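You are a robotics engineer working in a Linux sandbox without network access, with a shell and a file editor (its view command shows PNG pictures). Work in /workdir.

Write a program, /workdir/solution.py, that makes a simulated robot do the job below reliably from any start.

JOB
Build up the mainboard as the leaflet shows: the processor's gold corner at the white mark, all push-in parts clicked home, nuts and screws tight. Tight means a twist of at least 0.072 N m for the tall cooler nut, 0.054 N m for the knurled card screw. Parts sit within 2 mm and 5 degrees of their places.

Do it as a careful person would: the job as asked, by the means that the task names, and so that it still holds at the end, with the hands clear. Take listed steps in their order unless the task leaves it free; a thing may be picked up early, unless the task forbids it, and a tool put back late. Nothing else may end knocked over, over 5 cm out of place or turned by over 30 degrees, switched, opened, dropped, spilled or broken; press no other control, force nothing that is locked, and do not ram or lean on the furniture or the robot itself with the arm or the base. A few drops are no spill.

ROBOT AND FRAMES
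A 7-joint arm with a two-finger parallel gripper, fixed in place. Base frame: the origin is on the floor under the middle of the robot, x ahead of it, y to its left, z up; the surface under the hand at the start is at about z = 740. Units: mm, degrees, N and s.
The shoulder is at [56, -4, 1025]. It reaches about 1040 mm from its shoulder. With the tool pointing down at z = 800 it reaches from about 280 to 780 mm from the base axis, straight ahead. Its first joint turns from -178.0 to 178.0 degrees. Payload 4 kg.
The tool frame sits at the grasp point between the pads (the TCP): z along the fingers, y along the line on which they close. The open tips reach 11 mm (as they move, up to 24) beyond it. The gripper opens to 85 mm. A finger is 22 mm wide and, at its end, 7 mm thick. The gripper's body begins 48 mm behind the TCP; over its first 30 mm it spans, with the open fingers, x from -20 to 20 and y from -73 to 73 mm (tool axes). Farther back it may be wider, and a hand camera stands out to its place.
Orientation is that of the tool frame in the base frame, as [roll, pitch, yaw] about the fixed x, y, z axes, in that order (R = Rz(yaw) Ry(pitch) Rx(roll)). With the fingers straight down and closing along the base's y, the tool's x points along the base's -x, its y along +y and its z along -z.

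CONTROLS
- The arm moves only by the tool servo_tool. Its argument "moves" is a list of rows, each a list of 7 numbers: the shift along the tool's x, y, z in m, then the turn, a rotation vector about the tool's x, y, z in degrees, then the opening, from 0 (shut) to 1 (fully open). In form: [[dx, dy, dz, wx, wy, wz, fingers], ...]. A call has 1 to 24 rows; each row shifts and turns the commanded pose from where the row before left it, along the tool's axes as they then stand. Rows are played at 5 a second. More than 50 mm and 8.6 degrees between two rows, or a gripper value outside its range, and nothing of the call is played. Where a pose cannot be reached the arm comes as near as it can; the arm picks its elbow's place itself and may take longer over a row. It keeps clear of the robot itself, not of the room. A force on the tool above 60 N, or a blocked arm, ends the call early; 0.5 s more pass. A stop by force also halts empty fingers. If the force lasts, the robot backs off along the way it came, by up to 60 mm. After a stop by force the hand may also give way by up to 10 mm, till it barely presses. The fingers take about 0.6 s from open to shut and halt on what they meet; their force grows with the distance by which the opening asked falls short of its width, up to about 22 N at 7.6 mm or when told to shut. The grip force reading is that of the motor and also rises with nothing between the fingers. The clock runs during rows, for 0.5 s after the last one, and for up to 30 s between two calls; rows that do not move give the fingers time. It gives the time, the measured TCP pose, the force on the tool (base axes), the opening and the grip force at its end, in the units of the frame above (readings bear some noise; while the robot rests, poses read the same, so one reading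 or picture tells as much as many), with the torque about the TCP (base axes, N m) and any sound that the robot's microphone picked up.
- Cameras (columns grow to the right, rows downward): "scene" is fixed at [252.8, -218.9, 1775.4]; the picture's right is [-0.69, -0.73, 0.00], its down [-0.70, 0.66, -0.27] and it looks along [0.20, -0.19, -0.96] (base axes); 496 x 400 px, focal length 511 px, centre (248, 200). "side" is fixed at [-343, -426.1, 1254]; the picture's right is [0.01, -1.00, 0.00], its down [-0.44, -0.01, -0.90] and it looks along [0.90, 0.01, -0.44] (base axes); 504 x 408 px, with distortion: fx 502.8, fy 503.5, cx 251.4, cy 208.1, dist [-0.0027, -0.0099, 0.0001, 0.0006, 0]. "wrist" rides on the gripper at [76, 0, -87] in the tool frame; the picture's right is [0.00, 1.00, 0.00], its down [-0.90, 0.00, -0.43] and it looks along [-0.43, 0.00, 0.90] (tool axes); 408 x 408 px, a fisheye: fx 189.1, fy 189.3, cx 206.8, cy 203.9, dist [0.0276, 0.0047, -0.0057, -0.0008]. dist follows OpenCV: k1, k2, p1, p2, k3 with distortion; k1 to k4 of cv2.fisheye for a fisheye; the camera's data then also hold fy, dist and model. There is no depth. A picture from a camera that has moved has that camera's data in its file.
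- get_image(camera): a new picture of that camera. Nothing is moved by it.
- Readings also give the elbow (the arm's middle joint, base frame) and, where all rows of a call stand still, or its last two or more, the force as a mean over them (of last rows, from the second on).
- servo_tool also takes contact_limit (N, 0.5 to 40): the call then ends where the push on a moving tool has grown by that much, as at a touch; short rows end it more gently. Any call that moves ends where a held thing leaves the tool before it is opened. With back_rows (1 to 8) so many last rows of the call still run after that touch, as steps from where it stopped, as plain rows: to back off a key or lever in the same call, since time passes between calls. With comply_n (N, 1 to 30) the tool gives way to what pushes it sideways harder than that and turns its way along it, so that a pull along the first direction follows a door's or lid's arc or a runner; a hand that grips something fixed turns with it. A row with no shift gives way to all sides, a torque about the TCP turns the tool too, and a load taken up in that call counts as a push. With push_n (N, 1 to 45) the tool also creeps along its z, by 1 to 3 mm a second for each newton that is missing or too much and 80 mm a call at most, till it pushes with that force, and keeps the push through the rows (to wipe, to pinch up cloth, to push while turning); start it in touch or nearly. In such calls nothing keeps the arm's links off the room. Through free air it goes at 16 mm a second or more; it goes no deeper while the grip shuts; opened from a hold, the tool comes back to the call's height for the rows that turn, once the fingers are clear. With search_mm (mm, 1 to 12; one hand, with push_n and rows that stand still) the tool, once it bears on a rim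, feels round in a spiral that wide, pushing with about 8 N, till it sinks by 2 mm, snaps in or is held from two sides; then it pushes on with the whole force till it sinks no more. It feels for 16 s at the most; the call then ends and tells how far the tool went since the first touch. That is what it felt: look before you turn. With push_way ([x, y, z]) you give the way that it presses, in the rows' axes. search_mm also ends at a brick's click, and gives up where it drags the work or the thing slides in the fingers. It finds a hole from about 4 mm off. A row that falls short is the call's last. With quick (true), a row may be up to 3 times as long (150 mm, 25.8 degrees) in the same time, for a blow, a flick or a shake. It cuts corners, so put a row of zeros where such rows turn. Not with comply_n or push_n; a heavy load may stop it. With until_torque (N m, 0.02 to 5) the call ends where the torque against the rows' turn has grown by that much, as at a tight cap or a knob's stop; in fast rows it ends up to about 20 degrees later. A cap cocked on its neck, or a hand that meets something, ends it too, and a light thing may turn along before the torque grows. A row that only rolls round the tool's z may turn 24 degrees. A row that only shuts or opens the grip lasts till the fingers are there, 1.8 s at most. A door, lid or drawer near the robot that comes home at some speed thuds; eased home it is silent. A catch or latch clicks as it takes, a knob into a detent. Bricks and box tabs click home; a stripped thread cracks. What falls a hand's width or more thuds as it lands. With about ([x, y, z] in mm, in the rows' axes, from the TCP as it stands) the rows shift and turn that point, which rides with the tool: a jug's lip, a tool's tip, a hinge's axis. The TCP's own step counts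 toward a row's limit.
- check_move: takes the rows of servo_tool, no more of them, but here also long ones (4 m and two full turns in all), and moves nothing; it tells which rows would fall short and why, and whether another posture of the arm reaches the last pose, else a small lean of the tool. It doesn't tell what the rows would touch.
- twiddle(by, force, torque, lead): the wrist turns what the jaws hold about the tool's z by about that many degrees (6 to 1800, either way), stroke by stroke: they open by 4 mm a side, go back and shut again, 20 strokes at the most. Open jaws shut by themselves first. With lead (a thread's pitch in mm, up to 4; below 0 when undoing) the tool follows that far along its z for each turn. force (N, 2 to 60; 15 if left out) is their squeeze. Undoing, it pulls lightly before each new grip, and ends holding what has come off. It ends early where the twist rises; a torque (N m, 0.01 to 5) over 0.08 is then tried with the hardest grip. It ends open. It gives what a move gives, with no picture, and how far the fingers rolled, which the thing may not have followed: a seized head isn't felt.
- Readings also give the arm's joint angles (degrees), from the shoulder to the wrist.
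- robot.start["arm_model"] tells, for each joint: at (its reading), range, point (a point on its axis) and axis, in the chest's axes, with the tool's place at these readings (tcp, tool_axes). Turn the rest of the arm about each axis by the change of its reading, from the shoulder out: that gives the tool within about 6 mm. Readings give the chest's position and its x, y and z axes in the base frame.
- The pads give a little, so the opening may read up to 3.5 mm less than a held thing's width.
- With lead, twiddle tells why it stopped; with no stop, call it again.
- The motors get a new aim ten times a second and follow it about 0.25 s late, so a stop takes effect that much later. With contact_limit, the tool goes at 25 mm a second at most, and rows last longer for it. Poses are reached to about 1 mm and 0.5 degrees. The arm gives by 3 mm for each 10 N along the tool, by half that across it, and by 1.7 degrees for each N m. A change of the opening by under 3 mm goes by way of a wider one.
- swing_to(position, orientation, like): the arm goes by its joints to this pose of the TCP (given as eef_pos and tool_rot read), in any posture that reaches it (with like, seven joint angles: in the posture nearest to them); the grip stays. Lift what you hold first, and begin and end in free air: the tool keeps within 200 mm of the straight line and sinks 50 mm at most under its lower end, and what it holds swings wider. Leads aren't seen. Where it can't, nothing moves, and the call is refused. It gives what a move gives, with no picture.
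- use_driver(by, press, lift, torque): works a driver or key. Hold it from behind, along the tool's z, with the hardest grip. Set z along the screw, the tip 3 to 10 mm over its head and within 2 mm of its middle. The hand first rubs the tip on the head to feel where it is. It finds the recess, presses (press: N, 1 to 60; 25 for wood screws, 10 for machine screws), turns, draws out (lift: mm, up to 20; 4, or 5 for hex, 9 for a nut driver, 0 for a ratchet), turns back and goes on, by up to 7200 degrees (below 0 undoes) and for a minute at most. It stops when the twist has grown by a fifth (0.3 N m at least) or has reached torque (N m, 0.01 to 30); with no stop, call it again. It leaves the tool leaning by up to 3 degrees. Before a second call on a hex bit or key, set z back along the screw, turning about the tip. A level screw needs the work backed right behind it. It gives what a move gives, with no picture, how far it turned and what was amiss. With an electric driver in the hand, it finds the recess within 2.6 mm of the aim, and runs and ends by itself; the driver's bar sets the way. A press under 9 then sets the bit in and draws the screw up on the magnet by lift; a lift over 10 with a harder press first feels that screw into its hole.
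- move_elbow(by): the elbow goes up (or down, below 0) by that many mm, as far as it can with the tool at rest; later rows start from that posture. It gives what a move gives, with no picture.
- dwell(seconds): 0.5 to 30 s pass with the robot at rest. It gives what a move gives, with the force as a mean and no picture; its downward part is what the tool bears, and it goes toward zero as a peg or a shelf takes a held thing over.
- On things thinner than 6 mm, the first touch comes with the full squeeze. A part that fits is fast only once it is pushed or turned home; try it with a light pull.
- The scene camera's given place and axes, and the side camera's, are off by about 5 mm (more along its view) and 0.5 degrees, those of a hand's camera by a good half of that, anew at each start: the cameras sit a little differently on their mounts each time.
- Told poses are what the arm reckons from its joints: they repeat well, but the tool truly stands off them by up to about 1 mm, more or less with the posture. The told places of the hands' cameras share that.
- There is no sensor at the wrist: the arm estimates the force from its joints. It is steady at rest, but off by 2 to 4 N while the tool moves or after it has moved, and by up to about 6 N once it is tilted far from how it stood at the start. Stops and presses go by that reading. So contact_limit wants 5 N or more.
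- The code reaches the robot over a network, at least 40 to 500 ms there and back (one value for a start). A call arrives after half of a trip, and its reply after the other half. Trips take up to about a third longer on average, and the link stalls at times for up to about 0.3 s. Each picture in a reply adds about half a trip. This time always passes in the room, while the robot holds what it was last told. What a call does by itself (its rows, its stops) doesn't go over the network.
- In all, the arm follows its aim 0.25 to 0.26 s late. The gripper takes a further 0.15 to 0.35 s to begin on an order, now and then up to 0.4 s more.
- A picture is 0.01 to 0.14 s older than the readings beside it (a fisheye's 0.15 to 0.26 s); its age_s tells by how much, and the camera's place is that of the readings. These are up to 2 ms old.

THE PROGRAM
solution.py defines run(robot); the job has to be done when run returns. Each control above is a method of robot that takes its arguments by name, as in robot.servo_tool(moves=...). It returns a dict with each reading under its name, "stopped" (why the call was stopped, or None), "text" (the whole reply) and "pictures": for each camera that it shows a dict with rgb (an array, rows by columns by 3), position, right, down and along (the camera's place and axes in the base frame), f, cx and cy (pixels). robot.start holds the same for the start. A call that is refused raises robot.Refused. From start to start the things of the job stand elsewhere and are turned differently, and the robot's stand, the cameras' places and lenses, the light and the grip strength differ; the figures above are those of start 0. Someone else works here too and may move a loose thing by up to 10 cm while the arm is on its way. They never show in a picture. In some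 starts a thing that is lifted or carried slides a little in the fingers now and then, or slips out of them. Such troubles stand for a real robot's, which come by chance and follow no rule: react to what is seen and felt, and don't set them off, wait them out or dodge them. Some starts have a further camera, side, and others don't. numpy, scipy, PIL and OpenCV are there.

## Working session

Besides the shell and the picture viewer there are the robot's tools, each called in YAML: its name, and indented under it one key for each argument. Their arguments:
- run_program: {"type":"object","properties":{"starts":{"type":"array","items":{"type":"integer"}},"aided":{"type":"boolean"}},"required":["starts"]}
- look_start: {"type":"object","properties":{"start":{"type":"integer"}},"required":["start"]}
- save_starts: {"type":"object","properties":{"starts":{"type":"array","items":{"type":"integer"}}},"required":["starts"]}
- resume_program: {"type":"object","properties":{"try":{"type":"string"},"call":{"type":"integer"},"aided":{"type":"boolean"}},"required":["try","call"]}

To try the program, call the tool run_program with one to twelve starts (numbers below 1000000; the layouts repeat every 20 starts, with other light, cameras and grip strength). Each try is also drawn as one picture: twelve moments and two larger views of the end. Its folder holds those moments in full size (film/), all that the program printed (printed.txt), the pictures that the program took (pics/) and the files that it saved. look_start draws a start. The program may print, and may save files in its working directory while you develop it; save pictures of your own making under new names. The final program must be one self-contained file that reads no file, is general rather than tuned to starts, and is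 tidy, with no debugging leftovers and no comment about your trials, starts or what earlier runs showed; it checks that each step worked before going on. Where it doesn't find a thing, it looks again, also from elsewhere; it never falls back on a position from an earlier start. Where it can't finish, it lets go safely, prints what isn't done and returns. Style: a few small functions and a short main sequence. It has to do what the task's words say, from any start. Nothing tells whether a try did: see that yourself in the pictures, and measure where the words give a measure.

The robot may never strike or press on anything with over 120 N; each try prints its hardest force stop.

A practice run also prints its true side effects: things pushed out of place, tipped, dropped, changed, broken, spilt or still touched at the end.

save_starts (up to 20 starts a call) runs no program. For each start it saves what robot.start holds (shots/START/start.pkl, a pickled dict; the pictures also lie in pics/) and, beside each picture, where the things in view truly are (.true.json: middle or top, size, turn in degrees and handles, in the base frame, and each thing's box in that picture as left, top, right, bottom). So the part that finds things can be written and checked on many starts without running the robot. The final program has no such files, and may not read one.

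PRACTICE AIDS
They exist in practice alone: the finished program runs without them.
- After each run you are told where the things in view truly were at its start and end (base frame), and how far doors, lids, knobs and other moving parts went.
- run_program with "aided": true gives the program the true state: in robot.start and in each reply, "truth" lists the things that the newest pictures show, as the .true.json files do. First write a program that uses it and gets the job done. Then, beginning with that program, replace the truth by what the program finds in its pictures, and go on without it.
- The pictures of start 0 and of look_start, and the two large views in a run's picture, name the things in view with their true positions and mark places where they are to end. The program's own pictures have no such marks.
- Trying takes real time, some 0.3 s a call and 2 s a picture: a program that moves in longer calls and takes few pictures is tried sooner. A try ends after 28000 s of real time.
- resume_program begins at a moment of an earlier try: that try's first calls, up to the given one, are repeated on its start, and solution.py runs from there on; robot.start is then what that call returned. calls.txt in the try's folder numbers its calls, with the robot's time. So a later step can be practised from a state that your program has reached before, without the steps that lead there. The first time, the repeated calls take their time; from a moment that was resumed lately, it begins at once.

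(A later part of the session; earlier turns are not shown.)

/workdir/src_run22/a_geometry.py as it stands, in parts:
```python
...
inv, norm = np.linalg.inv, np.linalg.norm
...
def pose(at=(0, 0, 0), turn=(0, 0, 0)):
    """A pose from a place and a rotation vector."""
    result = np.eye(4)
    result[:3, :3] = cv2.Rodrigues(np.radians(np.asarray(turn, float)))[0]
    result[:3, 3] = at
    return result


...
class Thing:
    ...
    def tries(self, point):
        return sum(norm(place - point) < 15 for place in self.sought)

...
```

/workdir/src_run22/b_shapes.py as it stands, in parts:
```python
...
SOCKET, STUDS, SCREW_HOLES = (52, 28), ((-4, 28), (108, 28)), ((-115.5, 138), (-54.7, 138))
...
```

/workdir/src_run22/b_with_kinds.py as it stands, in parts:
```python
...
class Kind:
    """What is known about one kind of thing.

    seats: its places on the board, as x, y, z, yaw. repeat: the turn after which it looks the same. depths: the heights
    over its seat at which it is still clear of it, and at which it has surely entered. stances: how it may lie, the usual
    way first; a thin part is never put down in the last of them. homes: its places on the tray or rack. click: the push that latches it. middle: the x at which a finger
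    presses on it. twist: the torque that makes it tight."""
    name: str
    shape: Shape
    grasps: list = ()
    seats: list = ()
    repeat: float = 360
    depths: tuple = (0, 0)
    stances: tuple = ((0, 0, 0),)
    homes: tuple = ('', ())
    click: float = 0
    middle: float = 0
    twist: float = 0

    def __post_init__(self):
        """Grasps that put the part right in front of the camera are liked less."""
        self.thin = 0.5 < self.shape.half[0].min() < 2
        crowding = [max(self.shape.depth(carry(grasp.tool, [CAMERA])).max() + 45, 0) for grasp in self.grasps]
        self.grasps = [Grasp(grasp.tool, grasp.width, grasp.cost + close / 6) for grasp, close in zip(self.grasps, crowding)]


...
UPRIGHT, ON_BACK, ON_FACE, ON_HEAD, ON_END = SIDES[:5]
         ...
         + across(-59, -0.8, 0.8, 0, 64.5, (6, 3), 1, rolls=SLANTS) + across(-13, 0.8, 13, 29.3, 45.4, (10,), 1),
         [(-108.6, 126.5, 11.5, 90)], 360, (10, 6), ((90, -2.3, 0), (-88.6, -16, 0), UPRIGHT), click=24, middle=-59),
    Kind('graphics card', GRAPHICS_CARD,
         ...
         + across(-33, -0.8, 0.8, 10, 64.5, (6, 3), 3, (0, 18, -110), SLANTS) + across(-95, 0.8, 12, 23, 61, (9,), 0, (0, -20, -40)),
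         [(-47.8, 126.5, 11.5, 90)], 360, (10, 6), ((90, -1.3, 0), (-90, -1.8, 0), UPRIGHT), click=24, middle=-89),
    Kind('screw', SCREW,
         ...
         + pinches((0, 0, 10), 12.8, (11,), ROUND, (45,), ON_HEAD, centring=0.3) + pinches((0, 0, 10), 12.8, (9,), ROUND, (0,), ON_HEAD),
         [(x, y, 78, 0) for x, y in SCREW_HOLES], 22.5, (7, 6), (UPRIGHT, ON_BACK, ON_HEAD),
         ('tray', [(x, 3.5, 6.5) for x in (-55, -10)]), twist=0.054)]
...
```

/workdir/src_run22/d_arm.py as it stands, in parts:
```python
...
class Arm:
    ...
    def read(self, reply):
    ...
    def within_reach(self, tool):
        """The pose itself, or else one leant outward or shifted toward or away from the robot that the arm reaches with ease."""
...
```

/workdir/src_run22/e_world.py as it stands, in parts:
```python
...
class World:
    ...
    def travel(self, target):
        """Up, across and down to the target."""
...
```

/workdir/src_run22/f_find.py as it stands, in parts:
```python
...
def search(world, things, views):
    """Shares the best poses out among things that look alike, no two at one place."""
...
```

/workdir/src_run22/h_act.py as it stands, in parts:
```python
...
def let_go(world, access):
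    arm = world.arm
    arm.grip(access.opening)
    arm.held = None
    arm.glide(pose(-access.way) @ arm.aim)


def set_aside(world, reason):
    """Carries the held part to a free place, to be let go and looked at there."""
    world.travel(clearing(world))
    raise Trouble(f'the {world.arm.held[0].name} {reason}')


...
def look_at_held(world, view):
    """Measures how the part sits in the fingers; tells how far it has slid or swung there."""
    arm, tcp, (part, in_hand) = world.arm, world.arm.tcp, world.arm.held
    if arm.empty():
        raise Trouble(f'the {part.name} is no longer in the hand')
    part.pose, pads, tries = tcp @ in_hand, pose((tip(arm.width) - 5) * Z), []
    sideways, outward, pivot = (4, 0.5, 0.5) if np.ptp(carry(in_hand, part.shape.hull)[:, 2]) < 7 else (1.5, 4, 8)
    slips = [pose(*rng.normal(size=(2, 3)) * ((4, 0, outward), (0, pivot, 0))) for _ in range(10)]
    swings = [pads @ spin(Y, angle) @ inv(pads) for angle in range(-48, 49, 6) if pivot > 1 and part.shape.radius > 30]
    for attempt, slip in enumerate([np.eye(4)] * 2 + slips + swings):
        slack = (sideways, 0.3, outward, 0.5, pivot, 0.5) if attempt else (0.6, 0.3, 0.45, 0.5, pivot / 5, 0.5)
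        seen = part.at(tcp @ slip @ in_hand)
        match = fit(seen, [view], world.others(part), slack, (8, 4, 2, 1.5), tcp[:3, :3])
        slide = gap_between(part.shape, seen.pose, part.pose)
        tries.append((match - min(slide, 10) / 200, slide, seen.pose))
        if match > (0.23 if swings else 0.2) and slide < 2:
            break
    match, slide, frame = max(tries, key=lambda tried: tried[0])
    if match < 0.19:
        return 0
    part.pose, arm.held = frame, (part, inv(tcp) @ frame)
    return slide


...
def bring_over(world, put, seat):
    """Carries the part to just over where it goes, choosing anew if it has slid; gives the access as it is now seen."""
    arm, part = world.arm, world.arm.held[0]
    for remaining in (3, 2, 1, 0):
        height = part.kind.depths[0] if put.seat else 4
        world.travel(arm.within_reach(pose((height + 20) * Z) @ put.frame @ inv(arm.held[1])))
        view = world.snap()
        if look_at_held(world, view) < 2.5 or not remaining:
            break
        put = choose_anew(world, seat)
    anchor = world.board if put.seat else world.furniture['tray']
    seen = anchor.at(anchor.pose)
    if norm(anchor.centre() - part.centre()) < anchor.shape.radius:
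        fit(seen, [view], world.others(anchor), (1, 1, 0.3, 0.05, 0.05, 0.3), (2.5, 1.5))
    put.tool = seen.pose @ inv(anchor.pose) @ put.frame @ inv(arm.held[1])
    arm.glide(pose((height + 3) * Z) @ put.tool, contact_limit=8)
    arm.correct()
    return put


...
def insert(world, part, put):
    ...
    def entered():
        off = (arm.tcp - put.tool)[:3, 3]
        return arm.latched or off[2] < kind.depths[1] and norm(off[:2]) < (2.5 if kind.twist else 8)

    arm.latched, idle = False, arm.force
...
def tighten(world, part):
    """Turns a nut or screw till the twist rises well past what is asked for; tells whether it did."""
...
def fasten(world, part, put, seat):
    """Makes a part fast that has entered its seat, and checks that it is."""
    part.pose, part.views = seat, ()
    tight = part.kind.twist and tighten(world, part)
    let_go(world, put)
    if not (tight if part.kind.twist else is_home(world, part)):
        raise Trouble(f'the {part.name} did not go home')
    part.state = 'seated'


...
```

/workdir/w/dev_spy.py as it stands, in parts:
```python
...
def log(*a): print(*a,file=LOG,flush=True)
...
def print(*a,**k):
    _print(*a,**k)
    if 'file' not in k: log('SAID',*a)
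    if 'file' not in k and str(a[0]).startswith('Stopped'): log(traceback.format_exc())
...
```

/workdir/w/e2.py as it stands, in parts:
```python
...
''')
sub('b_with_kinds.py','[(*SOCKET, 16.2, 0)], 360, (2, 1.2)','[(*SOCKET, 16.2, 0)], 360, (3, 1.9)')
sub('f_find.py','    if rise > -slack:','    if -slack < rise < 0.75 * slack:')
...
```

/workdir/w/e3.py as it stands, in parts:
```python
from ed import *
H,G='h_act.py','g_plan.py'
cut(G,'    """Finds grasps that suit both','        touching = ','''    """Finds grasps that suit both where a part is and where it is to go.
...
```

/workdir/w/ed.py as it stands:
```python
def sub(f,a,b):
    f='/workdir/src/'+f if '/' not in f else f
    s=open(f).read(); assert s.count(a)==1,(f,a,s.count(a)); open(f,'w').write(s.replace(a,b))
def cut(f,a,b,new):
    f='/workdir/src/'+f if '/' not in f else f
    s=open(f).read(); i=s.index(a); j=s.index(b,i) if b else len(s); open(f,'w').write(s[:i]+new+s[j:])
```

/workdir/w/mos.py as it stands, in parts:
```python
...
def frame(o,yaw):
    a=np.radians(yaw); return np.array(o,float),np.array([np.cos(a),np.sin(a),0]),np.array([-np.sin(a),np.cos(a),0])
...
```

```bash
cd /workdir/runs; sed -n '775,793p;946,986p' 022_start133/log.txt | cut -c1-330; echo; for s in 138 142 143; do echo == $s; grep -n "screw" 022_start$s/log.txt | cut -c1-150 | grep -v "^[0-9]*:confirm\|CLOSE"; done; grep -h -B3 -A3 "^entered False" 022_start138/log.txt | cut -c1-330
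```

```text
   #649 t1539 servo_tool 1 {'contact_limit': 15} [290.1 -58.1  74.7] F [-0.9 -0.7 -0.9] Tz -0.01 w 12.8 j3 5 
   #650 t1545 servo_tool 22  [-115.9  136.   141. ] F [-0.8 -1.5 -0.3] Tz -0.06 w 12.8 j3 -8 
   #651 t1546 dwell 0  [-115.7  136.1  141. ] F [-0.7 -1.3 -0.4] Tz -0.06 w 12.8 j3 -8 
   #652 picture 101
held screw slide 1.0 q0.35 [-0.9  0.2 -0.3] [ 0.  -0.3  0. ]
   #653 t1547 servo_tool 1 {'contact_limit': 8} [-116.9  138.6  124.3] F [-0.6 -1.3  0. ] Tz 0.02 w 12.8 j3 -8 
   #654 t1548 dwell 0  [-116.7  138.7  124.1] F [-0.4 -0.8  0.3] Tz 0.02 w 12.8 j3 -8 
INSTALL screw seat tool at [-116.7  138.3  114.4] z [-0.0, 0.01, -1.0]
   #655 t1550 servo_tool 1 {'contact_limit': 6} [-117.   137.9  119.9] F [-2.4 -1.1 -0.1] Tz 0.0 w 12.8 j3 -8 stopped in row 1: contact
   #656 t1567 servo_tool 6 {'push_n': 8, 'search_mm': 4} [-116.6  137.6  119.2] F [-4.3 -8.3  6.8] Tz -0.03 w 12.8 j3 -8 the tool went since the first touch: [-0.2, 0.2, -0.7]
   #657 t1568 dwell 0  [-116.7  137.6  119.2] F [-3.8 -8.7  6.7] Tz -0.02 w 12.8 j3 -8 
   #658 t1569 servo_tool 1  [-116.7  137.6  119.2] F [-4.4 -6.8  4.9] Tz -0.05 w 12.8 j3 -7 
entered True
   #659 t1630 twiddle 0 {'by': 1300, 'force': 15, 'torque': 0.09179999999999999, 'lead': 0.5} [-114.8  136.2  117.2] F [-0.6 -0.9  0. ] Tz 0.0 w 19.6 j3 34 fingers rolled: 920.0 | strokes: 6
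   #660 t1702 twiddle 0 {'by': 1300, 'force': 15, 'torque': 0.09179999999999999, 'lead': 0.5} [-115.9  136.7  114.7] F [ 0.2 -1.5 -0.2] Tz -0.04 w 19.6 j3 35 fingers rolled: 900.0 | strokes: 6
   #661 t1740 twiddle 0 {'by': 1300, 'force': 15, 'torque': 0.09179999999999999, 'lead': 0.5} [-116.4  136.6  114.9] F [-1.2 -1.1 -1.5] Tz -0.01 w 19.6 j3 20 fingers rolled: 323.0 | strokes: 4 | stopped: the twist at the wrist rose to the torque asked for
   #662 t1742 servo_tool 3  [-116.4  136.6  115. ] F [-0.9 -1.  -1.6] Tz -0.03 w 24.5 j3 20 
   #663 t1742 servo_tool 1  [-116.   136.3  149.5] F [-1.6 -1.2 -1.4] Tz 0.04 w 24.5 j3 20 
DONE screw t1742
   #798 t1988 servo_tool 24  [-11.1 116.6 134.2] F [-0.9 -0.7 -1.4] Tz -0.01 w 12.8 j3 -17 
   #799 t1990 servo_tool 3  [-53.8 139.6 138.8] F [-1.6 -3.3 -1.8] Tz 0.03 w 12.8 j3 -18 
   #800 t1991 dwell 0  [-53.8 139.6 138.7] F [-1.6 -3.2 -1.8] Tz 0.06 w 12.8 j3 -18 
   #801 picture 130
held screw slide 0.6 q0.29 [-0.6  0.1 -0.1] [ 0.  -0.1 -0. ]
   #802 t1992 servo_tool 1 {'contact_limit': 8} [-56.5 139.  125.3] F [-1.5 -2.1 -1.1] Tz 0.14 w 12.8 j3 -18 
   #803 t1993 dwell 0  [-56.4 139.1 125.4] F [-1.2 -1.5 -1.4] Tz 0.11 w 12.8 j3 -18 
   #804 t1994 servo_tool 1  [-56.3 138.8 124.3] F [-2.  -1.8 -0.6] Tz 0.14 w 12.8 j3 -18 
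INSTALL screw seat tool at [-56.3 138.7 114.9] z [0.0, -0.0, -1.0]
   #805 t1996 servo_tool 1 {'contact_limit': 6} [-56.8 139.2 112.6] F [-2.8 -0.1  4.5] Tz 0.12 w 12.8 j3 -17 
   #806 t2007 servo_tool 6 {'push_n': 8, 'search_mm': 4} [-66.8 140.4 112.2] F [-5.1 -1.1  7.4] Tz 0.16 w 12.8 j3 -17 the tool went since the first touch: [7.9, 6.4, -0.4]
   #807 t2008 dwell 0  [-66.9 140.5 112.2] F [-4.5 -1.   7.2] Tz 0.17 w 12.8 j3 -17 
   #808 t2009 servo_tool 1  [-66.8 140.7 112.3] F [-3.3 -0.3  4.1] Tz 0.18 w 12.8 j3 -17 
   #809 t2010 servo_tool 1 {'contact_limit': 15} [-67.5 139.1 128.8] F [-1.2 -2.1 -1.6] Tz 0.04 w 12.8 j3 -17 
entered False
   #810 t2012 servo_tool 3  [-56.4 138.1 135.2] F [-0.8 -1.6 -1.4] Tz 0.11 w 12.8 j3 -17 
   #811 t2013 dwell 0  [-56.5 138.2 135.7] F [-0.6 -1.3 -2.1] Tz 0.05 w 12.8 j3 -17 
   #812 t2014 servo_tool 1  [-56.5 137.6 146.4] F [-1.6 -1.8 -2.5] Tz 0.04 w 12.8 j3 -17 
   #813 t2015 swing_to 0  [-55.3 138.5 146.6] F [-1.1 -1.3 -1. ] Tz 0.03 w 12.8 j3 -0 
   #814 t2016 servo_tool 1  [-55.2 138.6 141.1] F [-1.1 -1.5 -1.8] Tz 0.06 w 12.8 j3 -0 
   #815 t2017 dwell 0  [-55.4 138.7 141.6] F [-1.3 -1.9 -2.1] Tz 0.06 w 12.8 j3 -0 
   #816 picture 131
held screw slide 0.8 q0.30 [-0.7  0.2 -0.2] [ 0.1  0.3 -0. ]
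   #817 t2019 servo_tool 1 {'contact_limit': 8} [-57.3 139.  124.1] F [-0.9 -1.6 -1.3] Tz -0.09 w 12.8 j3 -0 
   #818 t2020 dwell 0  [-57.1 139.2 124.6] F [-1.  -1.7 -1.4] Tz -0.11 w 12.8 j3 -0 
INSTALL screw seat tool at [-56.7 139.1 114.6] z [0.01, -0.0, -1.0]
   #819 t2022 servo_tool 1 {'contact_limit': 6} [-56.6 138.8 112.6] F [-1.8 -1.7 -1.7] Tz -0.01 w 12.8 j3 -0 stopped in row 1: contact
   #820 t2039 servo_tool 6 {'push_n': 8, 'search_mm': 4} [-56.9 139.5 112.3] F [-3.5 -2.   5.6] Tz -0.03 w 12.8 j3 -0 the tool went since the first touch: [0.5, -0.2, -0.2]
   #821 t2040 dwell 0  [-56.9 139.5 112.3] F [-2.4 -2.4  4.9] Tz -0.02 w 12.8 j3 -0 
   #822 t2041 servo_tool 1  [-57.1 139.4 112.3] F [-1.4 -2.3  3.4] Tz 0.0 w 12.8 j3 -0 
entered True
   #823 t2103 twiddle 0 {'by': 1300, 'force': 15, 'torque': 0.09179999999999999, 'lead': 0.5} [-56.5 138.2 112.8] F [-1.5 -1.6 -1.3] Tz 0.19 w 19.6 j3 38 fingers rolled: 930.0 | strokes: 6
   #824 t2175 twiddle 0 {'by': 1300, 'force': 15, 'torque': 0.09179999999999999, 'lead': 0.5} [-58.5 135.9 113.6] F [-1.2 -1.2 -0.1] Tz 0.04 w 19.6 j3 37 fingers rolled: 900.0 | strokes: 6
   #825 t2246 twiddle 0 {'by': 1300, 'force': 15, 'torque': 0.09179999999999999, 'lead': 0.5} [-60.5 132.1 114.6] F [-2.8 -2.  -0.1] Tz 0.02 w 19.6 j3 38 fingers rolled: 900.0 | strokes: 6
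   #826 t2247 servo_tool 3  [-60.5 132.1 114.6] F [-2.7 -2.2 -0.4] Tz 0.01 w 24.5 j3 38 
   #827 t2248 servo_tool 1  [-60.  132.4 148.2] F [-0.9 -0.3 -2.8] Tz 0.08 w 24.5 j3 38 
SAID the screw did not go home; looking again
   #828 t2249 dwell 0  [-60.6 132.4 149.3] F [-1.6 -2.4 -1.7] Tz 0.01 w 24.5 j3 38 
   #829 t2250 servo_tool 1 {'contact_limit': 15} [-60.9 132.3 174.1] F [-1.7 -2.7 -1.3] Tz 0.15 w 24.5 j3 38 
   #830 t2251 servo_tool 1  [-60.9 132.3 174.1] F [-1.  -1.8 -1. ] Tz 0.2 w 24.5 j3 38 
TROUBLE screw

== 138
699:PLAN screw [245.1 -69.6  17.1] up [-0.0, -0.0, 1.0] -> seat cost 0.0+0.4+0.4 w12.8 z [-0.0, -0.0, -1.0] out 1 [] cpu 1
717:held screw slide 0.5 q0.38 [-0.4 -0.2 -0.1] [-0.1 -0.4 -0. ]
720:INSTALL screw seat tool at [-115.9  138.2  114.4] z [-0.01, 0.0, -1.0]
730:DONE screw t1569
731:PLAN screw [135.4 -72.7  11. ] up [-0.25, -0.19, 0.95] -> seat cost 0.7+4.0+0.3 w12.8 z [0.31, 0.02, -0.95] out 0 [] cpu 0
739:PLAN screw [135.9 -73.   14.2] up [0.0, 0.28, 0.96] -> seat cost 0.0+0.8+0.4 w12.8 z [0.28, -0.03, -0.96] out 0 [] cpu 0
756:held screw slide 0.2 q0.33 [ 0.1 -0.1  0.1] [-0.1 -0.1 -0. ]
759:INSTALL screw seat tool at [-54.4 137.6 114.8] z [-0.0, 0.0, -1.0]
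768:held screw slide 0.5 q0.36 [ 0.4 -0.1  0.1] [0.  0.3 0. ]
772:INSTALL screw seat tool at [-54.3 137.5 114.8] z [-0.0, -0.0, -1.0]
782:held screw slide 0.5 q0.35 [-0.4  0.1 -0.2] [-0.   0.4 -0. ]
786:INSTALL screw seat tool at [-54.5 137.7 114.7] z [0.0, -0.0, -1.0]
796:held screw slide 0.2 q0.36 [-0.2  0.1 -0. ] [ 0.   0.1 -0. ]
813:SAID the screw would not go in; looking again
817:TROUBLE screw
830:found screw [-332.3   93.     6. ] [0.0, 0.99, 0.1] mark 231 pics 2 cpu 2 TRUE []
831:PLAN screw [-332.3   93.     6.5] up [-0.0, 1.0, 0.01] -> [-339.6   99.3   11.1] cost 2.3+0.9+0.3 w12.8 z [-0.23, -0.09, -0.97] out 0 [] cpu 3
856:held screw slide 0.9 q0.46 [-0.8  0.3 -0.1] [0.  1.3 0.1]
878:PLAN screw [-339.    99.7   11.1] up [-0.0, 0.0, 1.0] -> seat cost 0.0+0.3+0.4 w12.8 z [0.0, -0.0, -1.0] out 0 [] cpu 1
894:held screw slide 0.5 q0.36 [-0.3 -0.3  0. ] [-0.1 -0.7 -0. ]
897:INSTALL screw seat tool at [-54.8 138.  114.7] z [-0.01, 0.01, -1.0]
908:DONE screw t2011
== 142
735:PLAN screw [ 158.6 -135.3   11. ] up [0.0, -0.0, 1.0] -> seat cost 0.0+0.3+0.4 w12.8 z [0.0, -0.0, -1.0] out 0 [] cpu 1
751:held screw slide 0.2 q0.38 [-0.   0.1  0.1] [-0.  -0.9 -0. ]
755:INSTALL screw seat tool at [-116.6  137.5  115. ] z [-0.0, 0.02, -1.0]
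765:DONE screw t1850
766:PLAN screw [135.2  25.9  10.9] up [-0.09, -0.3, 0.95] -> [ 180.2 -179.9   11. ] cost 2.2+0.4+0.4 w12.8 z [-0.43, -0.15, -0.89] out 0 [] cpu 2
784:held screw slide 0.3 q0.17 [-0.1 -0.3 -0. ] [-0.1  0.2  0.1]
797:SAID the screw did not stay where it was put; looking again
801:TROUBLE screw
808:found screw [ 176.8 -168.2    5.7] [-0.0, 1.0, 0.03] mark 350 pics 2 cpu 1 TRUE []
809:PLAN screw [ 176.8 -168.2    6.4] up [0.0, 1.0, 0.01] -> [ 476.2 -126.9   11. ] cost 2.3+0.9+0.3 w12.8 z [-0.06, -0.24, -0.97] out 0 [] cpu 3
830:held screw slide 0.4 q0.49 [-0.3 -0.3  0.1] [-0.   0.7 -0. ]
852:PLAN screw [ 476.5 -128.    11. ] up [0.0, -0.0, 1.0] -> seat cost 0.0+0.3+0.4 w12.8 z [-0.0, 0.0, -1.0] out 0 [] cpu 1
871:held screw slide 0.4 q0.35 [-0.3 -0.1 -0.1] [-0.  -0.5  0. ]
874:INSTALL screw seat tool at [-55.2 138.2 114.8] z [-0.0, 0.01, -1.0]
884:DONE screw t2224
== 143
662:PLAN screw [208.6 -57.2  17.1] up [0.0, -0.0, 1.0] -> seat cost 0.0+0.4+0.4 w12.8 z [0.0, -0.0, -1.0] out 1 [] cpu 1
679:held screw slide 0.5 q0.34 [-0.4 -0.1 -0.1] [-0.  -0.6 -0. ]
683:INSTALL screw seat tool at [-115.7  138.   114.5] z [-0.01, 0.0, -1.0]
693:DONE screw t1696
694:PLAN screw [253.7 -55.7  17.1] up [-0.0, -0.0, 1.0] -> seat cost 0.0+0.4+0.4 w12.8 z [-0.0, -0.0, -1.0] out 1 [] cpu 1
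699:SAID the screw is not where it was; looking again
703:TROUBLE screw
713:found screw [258.7 -39.5  26. ] [0.01, -0.01, -1.0] mark 99 pics 2 cpu 1 TRUE []
714:PLAN screw [258.7 -39.5  23.9] up [-0.0, -0.0, -1.0] -> [ 329.7 -168.    10.9] cost 2.2+2.7+1.6 w12.8 z [0.48, -0.52, -0.71] out 0 [] cpu 4
733:held screw slide 0.2 q0.29 [0.1 0.  0.1] [-0.  -0.7 -0. ]
749:SAID the screw did not stay where it was put; looking again
753:TROUBLE screw
766:found screw [ 332.2 -160.1    5.7] [-0.0, 1.0, 0.06] mark 307 pics 2 cpu 1 TRUE []
767:PLAN screw [ 332.2 -160.1    6.4] up [-0.0, 1.0, 0.06] -> [ 257.5 -180.    11. ] cost 1.0+1.2+0.8 w12.8 z [0.04, -0.05, -1.0] out 0 [] cpu 3
788:held screw slide 0.5 q0.24 [ 0.4 -0.   0.2] [0.  0.4 0.1]
802:PLAN screw [ 257.5 -180.9   11. ] up [-0.0, -0.0, 1.0] -> seat cost 0.0+0.3+0.4 w12.8 z [0.0, 0.0, -1.0] out 0 [] cpu 1
820:held screw slide 0.2 q0.34 [-0.  -0.1  0.1] [-0.1 -1.2 -0. ]
824:INSTALL screw seat tool at [-54.  137.8 114.4] z [-0.02, 0.01, -1.0]
834:DONE screw t2086
   #627 t1610 servo_tool 6 {'push_n': 8, 'search_mm': 4} [-52.5 141.2 116.7] F [ 2.4  2.3 -1.9] Tz 0.11 w 12.9 j3 -5 the tool went since the first touch: [1.1, -3.7, -5.5] | stopped in row 6: it sank and bears again, or is held from two sides; the commanded pose is now the measured one
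   #628 t1611 dwell 0  [-52.5 141.2 116.7] F [ 2.6  1.8 -1.8] Tz 0.11 w 12.9 j3 -5 
   #629 t1612 servo_tool 1 {'contact_limit': 15} [-52.7 141.5 136.9] F [ 2.3  1.8 -1.7] Tz 0.02 w 12.9 j3 -5 
entered False
   #630 t1614 servo_tool 3  [-54.2 137.1 141.3] F [ 1.4  0.3 -0.7] Tz -0.05 w 12.9 j3 -5 
   #631 t1615 dwell 0  [-54.2 137.  141.1] F [ 1.6  0.  -0.6] Tz -0.02 w 12.9 j3 -5 
   #632 picture 90
--
   #638 t1638 dwell 0  [-50.3 143.  113. ] F [4.7 3.1 5.2] Tz 0.1 w 12.9 j3 -5 
   #639 t1638 servo_tool 1  [-50.  142.9 113.1] F [3.7 1.8 2.7] Tz 0.1 w 12.9 j3 -5 
   #640 t1640 servo_tool 1 {'contact_limit': 15} [-48.7 141.1 129.7] F [ 1.   2.6 -0.7] Tz 0.11 w 12.9 j3 -5 
entered False
   #641 t1641 servo_tool 3  [-53.9 138.  141.3] F [ 2.9  1.2 -1.3] Tz 0.15 w 12.9 j3 -5 
   #642 t1642 dwell 0  [-53.9 137.9 141.3] F [ 2.6  1.  -0.8] Tz 0.03 w 12.9 j3 -5 
   #643 picture 91
--
   #649 t1665 dwell 0  [-57.1 140.  113.1] F [-0.1  0.1  6.1] Tz -0.04 w 12.9 j3 -4 
   #650 t1666 servo_tool 1  [-57.3 139.8 113.2] F [ 2.5 -1.6  2. ] Tz -0.03 w 12.9 j3 -4 
   #651 t1667 servo_tool 1 {'contact_limit': 15} [-58.7 138.9 131. ] F [2.  2.2 0.9] Tz 0.28 w 12.9 j3 -4 
entered False
   #652 t1673 servo_tool 19  [-334.2   99.3   57. ] F [1.2 2.3 0.7] Tz -0.06 w 12.9 j3 -17 
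   #653 t1674 dwell 0  [-334.2   99.3   56.8] F [1.8 3.1 0.6] Tz -0.02 w 12.9 j3 -17 
   #654 picture 92
```

```bash
cd /workdir/runs; for f in 018_start* 022_start*; do grep -A4 "^INSTALL screw" $f/log.txt | python3 -c "
import sys,re
t=sys.stdin.read()
for blk in t.split('INSTALL')[1:]:
    L=blk.strip().split('\n')
    m=re.search(r'tool at \[(.*?)\]',L[0]).group(1).split(); m=[float(x) for x in m]
    out=[]
    for l in L[1:3]:
        p=re.search(r'\} \[(.*?)\] F \[(.*?)\]',l)
        if p:
            q=[float(x) for x in p.group(1).split()]; out.append('[%.1f %.1f %.1f]'%tuple(a-b for a,b in zip(q,m))+' '+(l.split('stopped')[-1][9:50] if 'stopped' in l else ''))
    print('$f'[-3:],m,out)
"; done
```

```text
120 [-115.7, 138.0, 114.7] ['[0.1 -0.3 4.3] : contact', '[0.3 -0.7 3.4] ']
121 [-116.7, 138.2, 114.5] ['[-0.4 -0.6 6.1] : contact', '[0.5 -0.7 5.8] : it sank and bears again, or is held fro']
121 [-55.0, 138.2, 115.0] ['[0.0 0.4 7.7] : contact', '[0.2 -1.7 5.1] : it sank and bears again, or is held fro']
122 [-115.6, 138.2, 114.5] ['[0.2 -1.0 5.3] : contact', '[0.0 -1.1 4.4] ']
122 [-54.5, 138.3, 114.5] ['[0.3 -1.0 5.6] : contact', '[0.0 -1.3 5.3] : it sank and bears again, or is held fro']
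126 [-115.4, 138.1, 114.5] ['[-0.5 -1.4 5.3] : contact', '[-0.3 -1.8 4.8] : it sank and bears again, or is held fro']
126 [-54.8, 139.0, 115.2] ['[0.0 1.2 7.3] : contact', '[0.0 -0.3 4.4] : it sank and bears again, or is held fro']
127 [-116.1, 138.0, 117.4] ['[0.0 -0.9 6.0] : contact', '[0.1 -1.3 5.6] : it sank and bears again, or is held fro']
127 [-55.9, 137.9, 114.2] ['[1.0 -1.0 2.8] : contact', '[1.0 -1.4 2.4] : it sank and bears again, or is held fro']
128 [-116.2, 139.0, 114.7] ['[0.1 -0.7 4.4] : contact', '[0.1 -1.2 4.2] : it sank and bears again, or is held fro']
128 [-54.9, 138.4, 115.4] ['[-0.3 -0.9 5.0] : contact', '[-0.2 -1.2 4.6] : it sank and bears again, or is held fro']
129 [-114.8, 138.3, 115.1] ['[-0.2 -0.5 5.3] : contact', '[-0.4 -1.1 5.2] : it sank and bears again, or is held fro']
129 [-54.6, 138.5, 114.7] ['[0.6 -0.7 5.2] : contact', '[0.3 -0.8 4.9] : it sank and bears again, or is held fro']
132 [-115.7, 137.3, 114.4] ['[-0.7 -0.6 5.1] : contact', '[-0.6 -1.1 4.7] : it sank and bears again, or is held fro']
132 [-54.8, 137.3, 114.7] ['[0.6 -0.7 5.0] : contact', '[0.7 -1.1 4.6] : it sank and bears again, or is held fro']
133 [-116.7, 138.3, 114.4] ['[-0.3 -0.4 5.5] : contact', '[0.1 -0.7 4.8] ']
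133 [-56.3, 138.7, 114.9] ['[-0.5 0.5 -2.3] ', '[-10.5 1.7 -2.7] ']
133 [-56.7, 139.1, 114.6] ['[0.1 -0.3 -2.0] : contact', '[-0.2 0.4 -2.3] ']
134 [-116.0, 137.7, 115.0] ['[0.9 -0.7 4.9] : contact', '[0.9 -1.0 4.5] : it sank and bears again, or is held fro']
134 [-55.2, 137.7, 115.5] ['[-0.7 0.6 7.0] : contact', '[-0.6 -1.7 3.7] : it sank and bears again, or is held fro']
135 [-116.0, 137.7, 114.5] ['[-0.1 -1.0 6.2] : contact', '[-0.1 -1.4 5.7] : it sank and bears again, or is held fro']
135 [-55.0, 137.7, 115.0] ['[-0.2 -0.9 5.4] : contact', '[-0.7 -0.9 3.6] ']
136 [-116.6, 138.7, 114.3] ['[0.2 -1.1 4.5] : contact', '[0.1 -1.5 4.3] : it sank and bears again, or is held fro']
136 [-54.9, 137.5, 115.1] ['[-0.2 -1.0 5.2] : contact', '[-0.2 -1.5 5.0] : it sank and bears again, or is held fro']
137 [-115.8, 138.2, 115.3] ['[-0.4 -0.8 5.4] : contact', '[-0.3 1.7 2.5] : it sank and bears again, or is held fro']
137 [-55.5, 139.2, 115.9] ['[0.0 -1.1 5.3] : contact', '[-1.1 1.0 -0.6] ']
138 [-115.9, 138.2, 114.4] ['[-0.3 -0.5 5.0] : contact', '[-0.3 -0.8 4.5] : it sank and bears again, or is held fro']
138 [-54.4, 137.6, 114.8] ['[0.2 0.5 7.6] : contact', '[1.9 3.6 1.9] : it sank and bears again, or is held fro']
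138 [-54.3, 137.5, 114.8] ['[0.1 0.1 4.4] : contact', '[3.3 5.4 -1.8] ']
138 [-54.5, 137.7, 114.7] ['[0.0 -0.1 -1.3] : contact', '[-2.3 2.0 -1.6] ']
138 [-54.8, 138.0, 114.7] ['[-0.1 -0.9 5.8] : contact', '[-2.2 1.0 2.2] ']
139 [-115.7, 136.6, 114.1] ['[0.1 -0.4 6.1] : contact', '[0.5 -0.8 6.0] : it sank and bears again, or is held fro']
139 [-55.4, 138.5, 114.7] ['[-0.4 -0.1 6.4] : contact', '[0.4 -1.5 3.3] : it sank and bears again, or is held fro']
140 [-115.4, 138.1, 114.8] ['[0.2 -0.2 5.7] : contact', '[0.2 -0.7 5.5] : it sank and bears again, or is held fro']
140 [-54.6, 138.8, 114.7] ['[0.2 -0.6 5.4] : contact', '[0.4 -1.0 5.2] : it sank and bears again, or is held fro']
141 [-115.6, 138.2, 115.1] ['[0.1 -0.7 4.5] : contact', '[0.1 -1.2 4.2] : it sank and bears again, or is held fro']
141 [-54.6, 138.6, 115.9] ['[0.1 -0.6 5.5] : contact', '[0.2 -1.1 5.4] : it sank and bears again, or is held fro']
142 [-116.6, 137.5, 115.0] ['[0.3 -1.2 4.9] : contact', '[0.3 -1.7 4.8] : it sank and bears again, or is held fro']
142 [-55.2, 138.2, 114.8] ['[-0.1 -0.7 5.0] : contact', '[-0.1 -1.1 5.0] : it sank and bears again, or is held fro']
143 [-115.7, 138.0, 114.5] ['[-0.2 -0.8 5.2] : contact', '[-0.2 -1.3 4.8] : it sank and bears again, or is held fro']
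143 [-54.0, 137.8, 114.4] ['[-0.9 -0.7 6.3] : contact', '[-1.0 -1.1 5.9] : it sank and bears again, or is held fro']
```

```bash
cd /workdir/runs; cat > ../w/t_bias.py <<'E'
import re,glob,collections,numpy as np
np.set_printoptions(precision=1,suppress=True,linewidth=200)
D=collections.defaultdict(list)
for f in glob.glob('/workdir/runs/0[12][0-9]_start*/log.txt'):
    if int(f.split('/')[-2][:3])<15: continue
    t=open(f).read()
    for blk in t.split('\nINSTALL ')[1:]:
        L=blk.split('\n'); name=L[0].split(' seat')[0]
        try: m=np.array(re.search(r'tool at \[(.*?)\]',L[0]).group(1).split(),float)
        except: continue
        P=[];ok=None
        for l in L[1:]:
            if l.startswith('entered'): ok='True' in l; break
            if l.startswith(('SAID','PLAN')): break
            p=re.search(r'\[([^\[\]]*?)\] F \[(.*?)\]',l)
            if p: P.append(np.array(p.group(1).split(),float)-m)
        if P: D[name+(' %d'%(m[0]>-80 if name=='screw' else m[0]>50) if name in('screw','nut') else '')].append((ok,P[0],P[-1]))
for k,v in D.items():
    g=[x for x in v if x[0]]; a=np.array([x[1] for x in g]); b=np.array([x[2] for x in g])
    print(f'{k:16}',len(g),'/',len(v),'first',np.median(a,0),'z range',a[:,2].min().round(1),a[:,2].max().round(1),'last',np.median(b,0),'sd',b.std(0),'z range',b[:,2].min().round(1),b[:,2].max().round(1))
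E
python3 ../w/t_bias.py; cat 022_start143/printed.txt | head; ls 022_start143
```

```text
processor        41 / 47 first [ 0.  -0.1  0.6] z range -1.6 1.6 last [ 0.  -0.1  0.6] sd [0.4 0.5 0.5] z range -1.6 1.4
beeper           40 / 40 first [ 0.  -0.2 -0. ] z range -1.2 3.3 last [ 0.  -0.2 -0.1] sd [0.3 0.3 0.6] z range -1.2 1.4
coin cell        36 / 38 first [-0.   0.1 -0.7] z range -2.9 3.4 last [ 0.  -0.  -1.1] sd [1.4 0.5 1. ] z range -5.3 -0.3
regulator sink   43 / 48 first [ 0.   0.  -0.7] z range -2.2 0.2 last [-0.1  0.  -1. ] sd [0.4 0.3 0.6] z range -2.2 0.2
memory card      103 / 105 first [-0.1  0.1  6.6] z range 3.8 13.4 last [-0.2  0.2 -0.8] sd [0.5 0.6 1.2] z range -6.3 3.6
processor sink   31 / 33 first [0.2 0.3 0.5] z range -0.5 4.4 last [0.2 0.1 0.6] sd [0.4 0.3 0.7] z range -0.5 3.8
nut 0            32 / 32 first [-0.1  0.   3.6] z range 2.3 4.5 last [-0.1 -0.3  3. ] sd [0.4 0.4 0.5] z range 1.1 4.0
chipset sink     36 / 37 first [ 0.1  0.  -0.5] z range -1.8 0.9 last [ 0.1  0.  -0.5] sd [1.1 0.3 0.8] z range -4.0 0.9
nut 1            27 / 27 first [-0.3  0.1  3.9] z range 3.0 6.9 last [-0.5 -0.2  3.2] sd [0.5 0.3 0.7] z range 2.0 5.7
fan              25 / 167 first [-0.2  0.3 -0.6] z range -1.6 2.6 last [-0.3  0.3 -0.9] sd [0.5 0.5 0.6] z range -1.7 0.4
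network card     26 / 26 first [-0.1 -0.9  1.2] z range 0.0 11.0 last [-0.2 -1.2  0.7] sd [0.3 1.  3.4] z range -15.2 3.1
graphics card    23 / 32 first [ 0.  -0.4  1.3] z range 0.2 11.0 last [ 0.1 -1.   0.4] sd [0.2 0.4 0.9] z range -0.7 4.1
screw 0          22 / 22 first [-0.  -0.7  5.3] z range 4.3 6.9 last [ 0.  -1.2  4.8] sd [0.3 0.7 0.8] z range 2.5 6.0
screw 1          21 / 25 first [ 0.  -0.7  5.4] z range -2.0 7.7 last [ 0.  -1.1  4.6] sd [0.7 0.8 2. ] z range -2.3 5.9
the screw is not where it was; looking again
the screw did not stay where it was put; looking again
t2091
calls.txt
film
film.png
log.txt
pics
printed.txt
rec.pkl
solution.py
```

```bash
cd /workdir/w; export OMP_NUM_THREADS=1 OPENBLAS_NUM_THREADS=1; cat ed.py; cat > e23.py <<'E'
from ed import *
K,H='b_with_kinds.py','h_act.py'
sub(K,"[(-108.6, 126.5, 11.5, 90)], 360, (10, 6), ((90, -2.3, 0), (-88.6, -16, 0), UPRIGHT), click=24, middle=-59)","[(-108.6, 125.6, 11.5, 90)], 360, (10, 6), ((90, -2.3, 0), (-88.6, -16, 0), UPRIGHT), click=24, middle=-59, setback=12)")
sub(K,"[(-47.8, 126.5, 11.5, 90)], 360, (10, 6), ((90, -1.3, 0), (-90, -1.8, 0), UPRIGHT), click=24, middle=-89)","[(-47.8, 125.6, 11.5, 90)], 360, (10, 6), ((90, -1.3, 0), (-90, -1.8, 0), UPRIGHT), click=24, middle=-89, setback=12)")
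sub(K,"[(x, y, 78, 0) for x, y in SCREW_HOLES]","[(x, 136.9, 78, 0) for x, _ in SCREW_HOLES]")
cut(K,"    seats: its places on the board","    name: str",'''    seats: its places on the board, as x, y, z, yaw. repeat: the turn after which it looks the same. depths: the heights
    over its seat at which it is still clear of it, and at which it has surely entered. stances: how it may lie, the usual
    way first; a thin part is never put down in the last of them. homes: its places on the tray or rack. click: the push
    that latches it. middle: the x at which a finger presses on it. twist: the torque that makes it tight. setback: how
    far short of its seat, along its x, it is lowered, so that its bracket clears the board's frame."""
''')
sub(K,"    twist: float = 0\n","    twist: float = 0\n    setback: float = 0\n")
sub(H,"""        height = part.kind.depths[0] if put.seat else 4
        world.travel(arm.within_reach(pose((height + 20) * Z) @ put.frame @ inv(arm.held[1])))
""","""        height, setback = (part.kind.depths[0], part.kind.setback) if put.seat else (4, 0)
        world.travel(arm.within_reach(pose((height + 20) * Z) @ put.frame @ pose(-setback * X) @ inv(arm.held[1])))
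""")
sub(H,"""    if match < 0.19:
        return 0
""","""    if match < 0.19:
        if 'card' in part.name and tries[0][0] < 0.1:
            set_aside(world, 'was not seen as it should hang')
        return 0
""")
sub(H,"""        return arm.latched or off[2] < kind.depths[1] and norm(off[:2]) < (2.5 if kind.twist else 8)
""","""        lowest, widest = (-1.3, 2.5) if kind.twist else (-8, 8)
        return arm.latched or lowest < off[2] < kind.depths[1] and norm(off[:2]) < widest
""")
sub(H,"""    part.pose, part.views = seat, ()
    tight = part.kind.twist and tighten(world, part)
    let_go(world, put)
""","""    part.pose, part.views = seat, ()
    tight = part.kind.twist and tighten(world, part)
    if part.kind.twist and not tight:
        part.pose = world.arm.tcp @ world.arm.held[1]
    let_go(world, put)
""")
E
python3 e23.py; cd ..; diff -r src src_run22; grep -n "def guesses" -A28 src/c_vision.py
```

```text
def sub(f,a,b):
    f='/workdir/src/'+f if '/' not in f else f
    s=open(f).read(); assert s.count(a)==1,(f,a,s.count(a)); open(f,'w').write(s.replace(a,b))
def cut(f,a,b,new):
    f='/workdir/src/'+f if '/' not in f else f
    s=open(f).read(); i=s.index(a); j=s.index(b,i) if b else len(s); open(f,'w').write(s[:i]+new+s[j:])
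diff -r src/b_with_kinds.py src_run22/b_with_kinds.py
103,105c103,104
<     way first; a thin part is never put down in the last of them. homes: its places on the tray or rack. click: the push
<     that latches it. middle: the x at which a finger presses on it. twist: the torque that makes it tight. setback: how
<     far short of its seat, along its x, it is lowered, so that its bracket clears the board's frame."""
---
>     way first; a thin part is never put down in the last of them. homes: its places on the tray or rack. click: the push that latches it. middle: the x at which a finger
>     presses on it. twist: the torque that makes it tight."""
117d115
<     setback: float = 0
168c166
<          [(-108.6, 125.6, 11.5, 90)], 360, (10, 6), ((90, -2.3, 0), (-88.6, -16, 0), UPRIGHT), click=24, middle=-59, setback=12),
---
>          [(-108.6, 126.5, 11.5, 90)], 360, (10, 6), ((90, -2.3, 0), (-88.6, -16, 0), UPRIGHT), click=24, middle=-59),
174c172
<          [(-47.8, 125.6, 11.5, 90)], 360, (10, 6), ((90, -1.3, 0), (-90, -1.8, 0), UPRIGHT), click=24, middle=-89, setback=12),
---
>          [(-47.8, 126.5, 11.5, 90)], 360, (10, 6), ((90, -1.3, 0), (-90, -1.8, 0), UPRIGHT), click=24, middle=-89),
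179c177
<          [(x, 136.9, 78, 0) for x, _ in SCREW_HOLES], 22.5, (7, 6), (UPRIGHT, ON_BACK, ON_HEAD),
---
>          [(x, y, 78, 0) for x, y in SCREW_HOLES], 22.5, (7, 6), (UPRIGHT, ON_BACK, ON_HEAD),
diff -r src/h_act.py src_run22/h_act.py
92,93d91
<         if 'card' in part.name and tries[0][0] < 0.1:
<             set_aside(world, 'was not seen as it should hang')
110,111c108,109
<         height, setback = (part.kind.depths[0], part.kind.setback) if put.seat else (4, 0)
<         world.travel(arm.within_reach(pose((height + 20) * Z) @ put.frame @ pose(-setback * X) @ inv(arm.held[1])))
---
>         height = part.kind.depths[0] if put.seat else 4
>         world.travel(arm.within_reach(pose((height + 20) * Z) @ put.frame @ inv(arm.held[1])))
141,142c139
<         lowest, widest = (-1.3, 2.5) if kind.twist else (-8, 8)
<         return arm.latched or lowest < off[2] < kind.depths[1] and norm(off[:2]) < widest
---
>         return arm.latched or off[2] < kind.depths[1] and norm(off[:2]) < (2.5 if kind.twist else 8)
218,219d214
<     if part.kind.twist and not tight:
<         part.pose = world.arm.tcp @ world.arm.held[1]
182:    def guesses(self, spots, stances, rise=0, count=6000):
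183-        """Poses in any of the stances and any yaw, mostly at spots where the shape's first paint is unexplained."""
184-        votes, seen = np.zeros(len(spots)), np.zeros(len(spots))
185-        for view, depth, odds in self.views:
186-            where = view.index(spots)
187-            shown = norm(spots - view.eye, axis=1) < depth[where] + 10
188-            votes += shown * odds[where, self.paints.searchsorted(self.shape.paint[0])] / ODDS_STEPS
189-            seen += shown
190-        chance = np.clip(votes / (seen + 0.5), 0, 1) ** 2 + 1e-6
191-        cells = np.unique(spots[:, :2] // (2 * self.shape.radius) @ (1000, 1), return_inverse=True)[1]
192-        chance /= np.bincount(cells, chance)[cells] + 0.02 * np.bincount(cells)[cells]
193-        poses = np.array(stances)[rng.integers(len(stances), size=count)]
194-        poses[:, :3, :3] = Rotation.from_euler('z', rng.uniform(0, 2 * np.pi, (count, 1))).as_matrix() @ poses[:, :3, :3]
195-        anchors = self.shape.middle[0] + self.shape.half[0] * rng.uniform(-0.8, 0.8, (count, 3))
196-        places = spots[rng.choice(len(spots), count, p=chance / chance.sum())] - np.einsum('nij,nj->ni', poses[:, :3, :3], anchors)
197-        poses[:, :2, 3] = places[:, :2]
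198-        poses[:, 2, 3] += (places - poses[:, :3, 3])[:, 2].clip(0, rise)
199-        return poses
200-
201-    def distinct(self, poses, count, crowd):
202-        """The first poses, leaving out those that are much like an earlier one or lie where a crowd of them does."""
203-        marks = (poses[:, :3, :3] @ self.shape.marks.T + poses[:, :3, 3:]).reshape(len(poses), -1)
204-        centres, near = (poses[:, :3, :3] @ self.shape.centre + poses[:, :3, 3])[:, :2], np.zeros(len(poses))
205-        left, kept = np.arange(len(poses)), []
206-        while len(left) and len(kept) < count:
207-            kept.append(left[0])
208-            near[left] += norm(centres[left] - centres[left[0]], axis=1) < self.shape.radius + 3
209-            alike = abs(marks[left] - marks[left[0]]).max(1) < 3 + self.shape.radius / 6
210-            left = left[~alike & (near[left] < crowd)]
```

```bash
cd /workdir/w; export OMP_NUM_THREADS=1 OPENBLAS_NUM_THREADS=1; grep -h -A6 "^held graphics card.*q0\.[01]" ../runs/0{18,19,20,21,22}_start*/log.txt | grep -v "^   #" | cut -c1-130 | head -50; sed -n 150,181p ../src/c_vision.py; sed -n 210,240p ../src/c_vision.py; ls; cat t_again.py 2>/dev/null | head -40
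```

```text
held graphics card slide 0.0 q0.06 [0. 0. 0.] [ 0.  0. -0.]
INSTALL graphics card seat tool at [-48.   58.2  89.6] z [0.0, -0.0, -1.0]
--
held graphics card slide 0.0 q0.04 [0. 0. 0.] [ 0.  0. -0.]
INSTALL graphics card seat tool at [-47.9  57.8  89.4] z [0.0, -0.0, -1.0]
--
held graphics card slide 0.0 q0.07 [0. 0. 0.] [ 0.  0. -0.]
INSTALL graphics card seat tool at [-47.7  58.1  89.4] z [0.0, -0.0, -1.0]
--
held graphics card slide 0.0 q0.04 [0. 0. 0.] [ 0.  0. -0.]
--
held graphics card slide 0.0 q0.10 [0. 0. 0.] [-0. -0. -0.]
INSTALL graphics card seat tool at [-48.3  59.9  93.5] z [0.01, -0.04, -1.0]
--
held graphics card slide 0.0 q0.07 [0. 0. 0.] [-0. -0. -0.]
INSTALL graphics card seat tool at [-48.3  60.   93.3] z [0.01, -0.04, -1.0]
--
held graphics card slide 0.0 q0.03 [0. 0. 0.] [-0. -0. -0.]
--
held graphics card slide 0.0 q0.16 [0. 0. 0.] [-0.  0.  0.]
INSTALL graphics card seat tool at [-47.8  58.1  88.8] z [0.0, 0.0, -1.0]
--
held graphics card slide 0.0 q0.15 [0. 0. 0.] [0. 0. 0.]
INSTALL graphics card seat tool at [-47.6  61.   88.6] z [0.01, -0.0, -1.0]
--
held graphics card slide 0.0 q0.06 [0. 0. 0.] [0. 0. 0.]


# ---------------------------------------------------------------- finding shapes by colour

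class Finder:
    """Rates poses of a shape by how much better the views are explained with it than without."""

    def __init__(self, shape, views, others):
        self.shape, self.paints = shape, np.unique(shape.paint)
        self.views = [(view, *view.evidence(self.paints, others)) for view in views]

    def rate(self, poses, count=600):
        """For each pose the gain in log odds times the area that shows it, and the area that it covers."""
        points, normals, paints, area = self.shape.skin()
        points, normals = np.float32(np.c_[points, np.ones(len(points))][:count].T), np.float32(normals[:count].T)
        paints, heights = np.int32(self.paints.searchsorted(paints[:count])), (points[:3] * normals).sum(0)
        gain, cover, sight = np.zeros(len(poses)), np.zeros(len(poses)), np.full(len(poses), 400.0 ** -2)
        centres = poses[:, :3, :3] @ self.shape.centre + poses[:, :3, 3]
        for view, depth, odds in self.views:
            squares = ((centres - view.eye) ** 2).sum(1)
            near = view.lens.free[view.index(centres)] | (squares < 9 * self.shape.radius ** 2)
            local = np.float32(inv(view.pose)[:3] @ poses[near])
            x, y, z = (local[:, k] @ points for k in range(3))
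            facing = -np.einsum('ni,nij->nj', local[:, :, 3], local[:, :, :3]) @ normals - heights
            distance, where = np.sqrt(x * x + y * y + z * z), view.lens.index(*view.lens.pixels(x, y, z))
            behind = depth.take(where)
            weight = np.maximum(facing, 0) / (distance * distance * distance) * (distance < behind + 4)
            gain[near] += (weight * odds.take(where * len(self.paints) + paints)).mean(1) * area
            cover[near] += weight.mean(1) * area
            sight[near] += (behind > 0).mean(1) / squares[near]
        return gain / sight / ODDS_STEPS, cover / sight

            left = left[~alike & (near[left] < crowd)]
        return poses[kept]

    def shaken(self, poses, freedom, count=24):
        """For each pose itself and some random variants; one that is free to tilt also moves along its own axes."""
        moves = rng.normal(size=(len(poses), count, 2, 3)) * freedom.reshape(2, 3) * (rng.random((len(poses), count, 2, 3)) < 0.4)
        moves[:, 0] = 0
        if freedom[3]:
            moves[:, ::2] = moves[:, ::2] @ poses[:, None, :3, :3].transpose(0, 1, 3, 2)
        pivots = self.shape.middle[0] + self.shape.half[0] * rng.integers(-1, 2, (len(poses), count, 3))
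        tried = np.repeat(poses[:, None], count, 1)
        turns = Rotation.from_rotvec(moves[:, :, 1].reshape(-1, 3), degrees=True).as_matrix().reshape(-1, count, 3, 3)
        tried[..., :3, :3] = turns @ tried[..., :3, :3]
        tried[..., :3, 3] += moves[:, :, 0] + np.einsum('nkij,nkj->nki', (poses[:, None] - tried)[..., :3, :3], pivots)
        return tried

    def improved(self, poses, freedom, share):
        """For each pose the best of its variants, which lie closer and are rated finer as `share` goes from 0 to 1."""
        tried = self.shaken(poses, np.array(freedom) * 0.12 ** share)
        gains = self.rate(tried.reshape(-1, 4, 4), int(100 + 400 * share ** 2))[0].reshape(len(poses), -1)
        return tried[np.arange(len(poses)), gains.argmax(1)][np.argsort(-gains.max(1))]

    def climb(self, poses, freedom, rounds=10, keep=4):
        """Improves the best of many poses, keeping ever fewer; the best come first."""
        poses = poses[np.argsort(-self.rate(poses, 100)[0])]
        for share in np.linspace(0, 1, rounds):
            count = round(60 * (keep / 60) ** share)
            poses = self.improved(self.distinct(poses, count, count * self.shape.radius / 200), freedom, share)
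        return poses


ba.py
bench.py
build.py
c1.py
c2.py
c3.py
c4.py
c5.py
c6.py
c7.py
c8.py
c9.py
cal20.pkl
cal52.pkl
cam.py
cards0.pkl
cols.pkl
data.py
dev_data.py
dev_fast.py
dev_lab1.py
dev_layout.py
dev_refs.py
dev_res.py
dev_spy.py
dev_survey.py
dev_x1.py
dev_x2.py
dev_x3.py
e1.py
e10.py
e2.py
e23.py
e3.py
e4.py
e5.py
e6.py
e7.py
e8.py
e9.py
ed.py
f1.py
f2.py
f3.py
f4.py
fake.py
found.pkl
g1.py
g2.py
gr.py
in2.py
ins.py
leaf.py
leaf0.png
leaf1.png
leaf2.png
lg.sh
lib.py
lst.py
m1.py
m2.py
m3.py
m4.py
m5.py
m6.py
m7.py
mem.py
mkfast.py
mkres.py
mos.py
mv.py
ov.py
p1.py
p2.py
pl.py
pl2.py
pl3.py
prof.py
ref.pkl
ref.py
rv.py
s0.py
s1.py
s2.py
s3.py
s4.py
s5.py
s6.py
s7.py
s8.py
sheet.py
sheet_scene_0.png
sheet_scene_12.png
sheet_scene_18.png
sheet_scene_6.png
sheet_side_0.png
sheet_side_12.png
sheet_side_18.png
sheet_side_6.png
sheet_wrist_0.png
sheet_wrist_12.png
sheet_wrist_18.png
sheet_wrist_6.png
sl.py
sv.py
t.png
t1.py
t2.png
t2.py
t3.py
t4.py
t5.py
t6.py
t7.py
t_bias.py
t_fan.py
t_held.py
t_nc.py
t_stock.py
tr.sh
truth.py
v1.py
v10.py
v11.py
v2.py
v3.py
v4.py
v5.py
v6.py
v7.py
v8.py
v9.py
```

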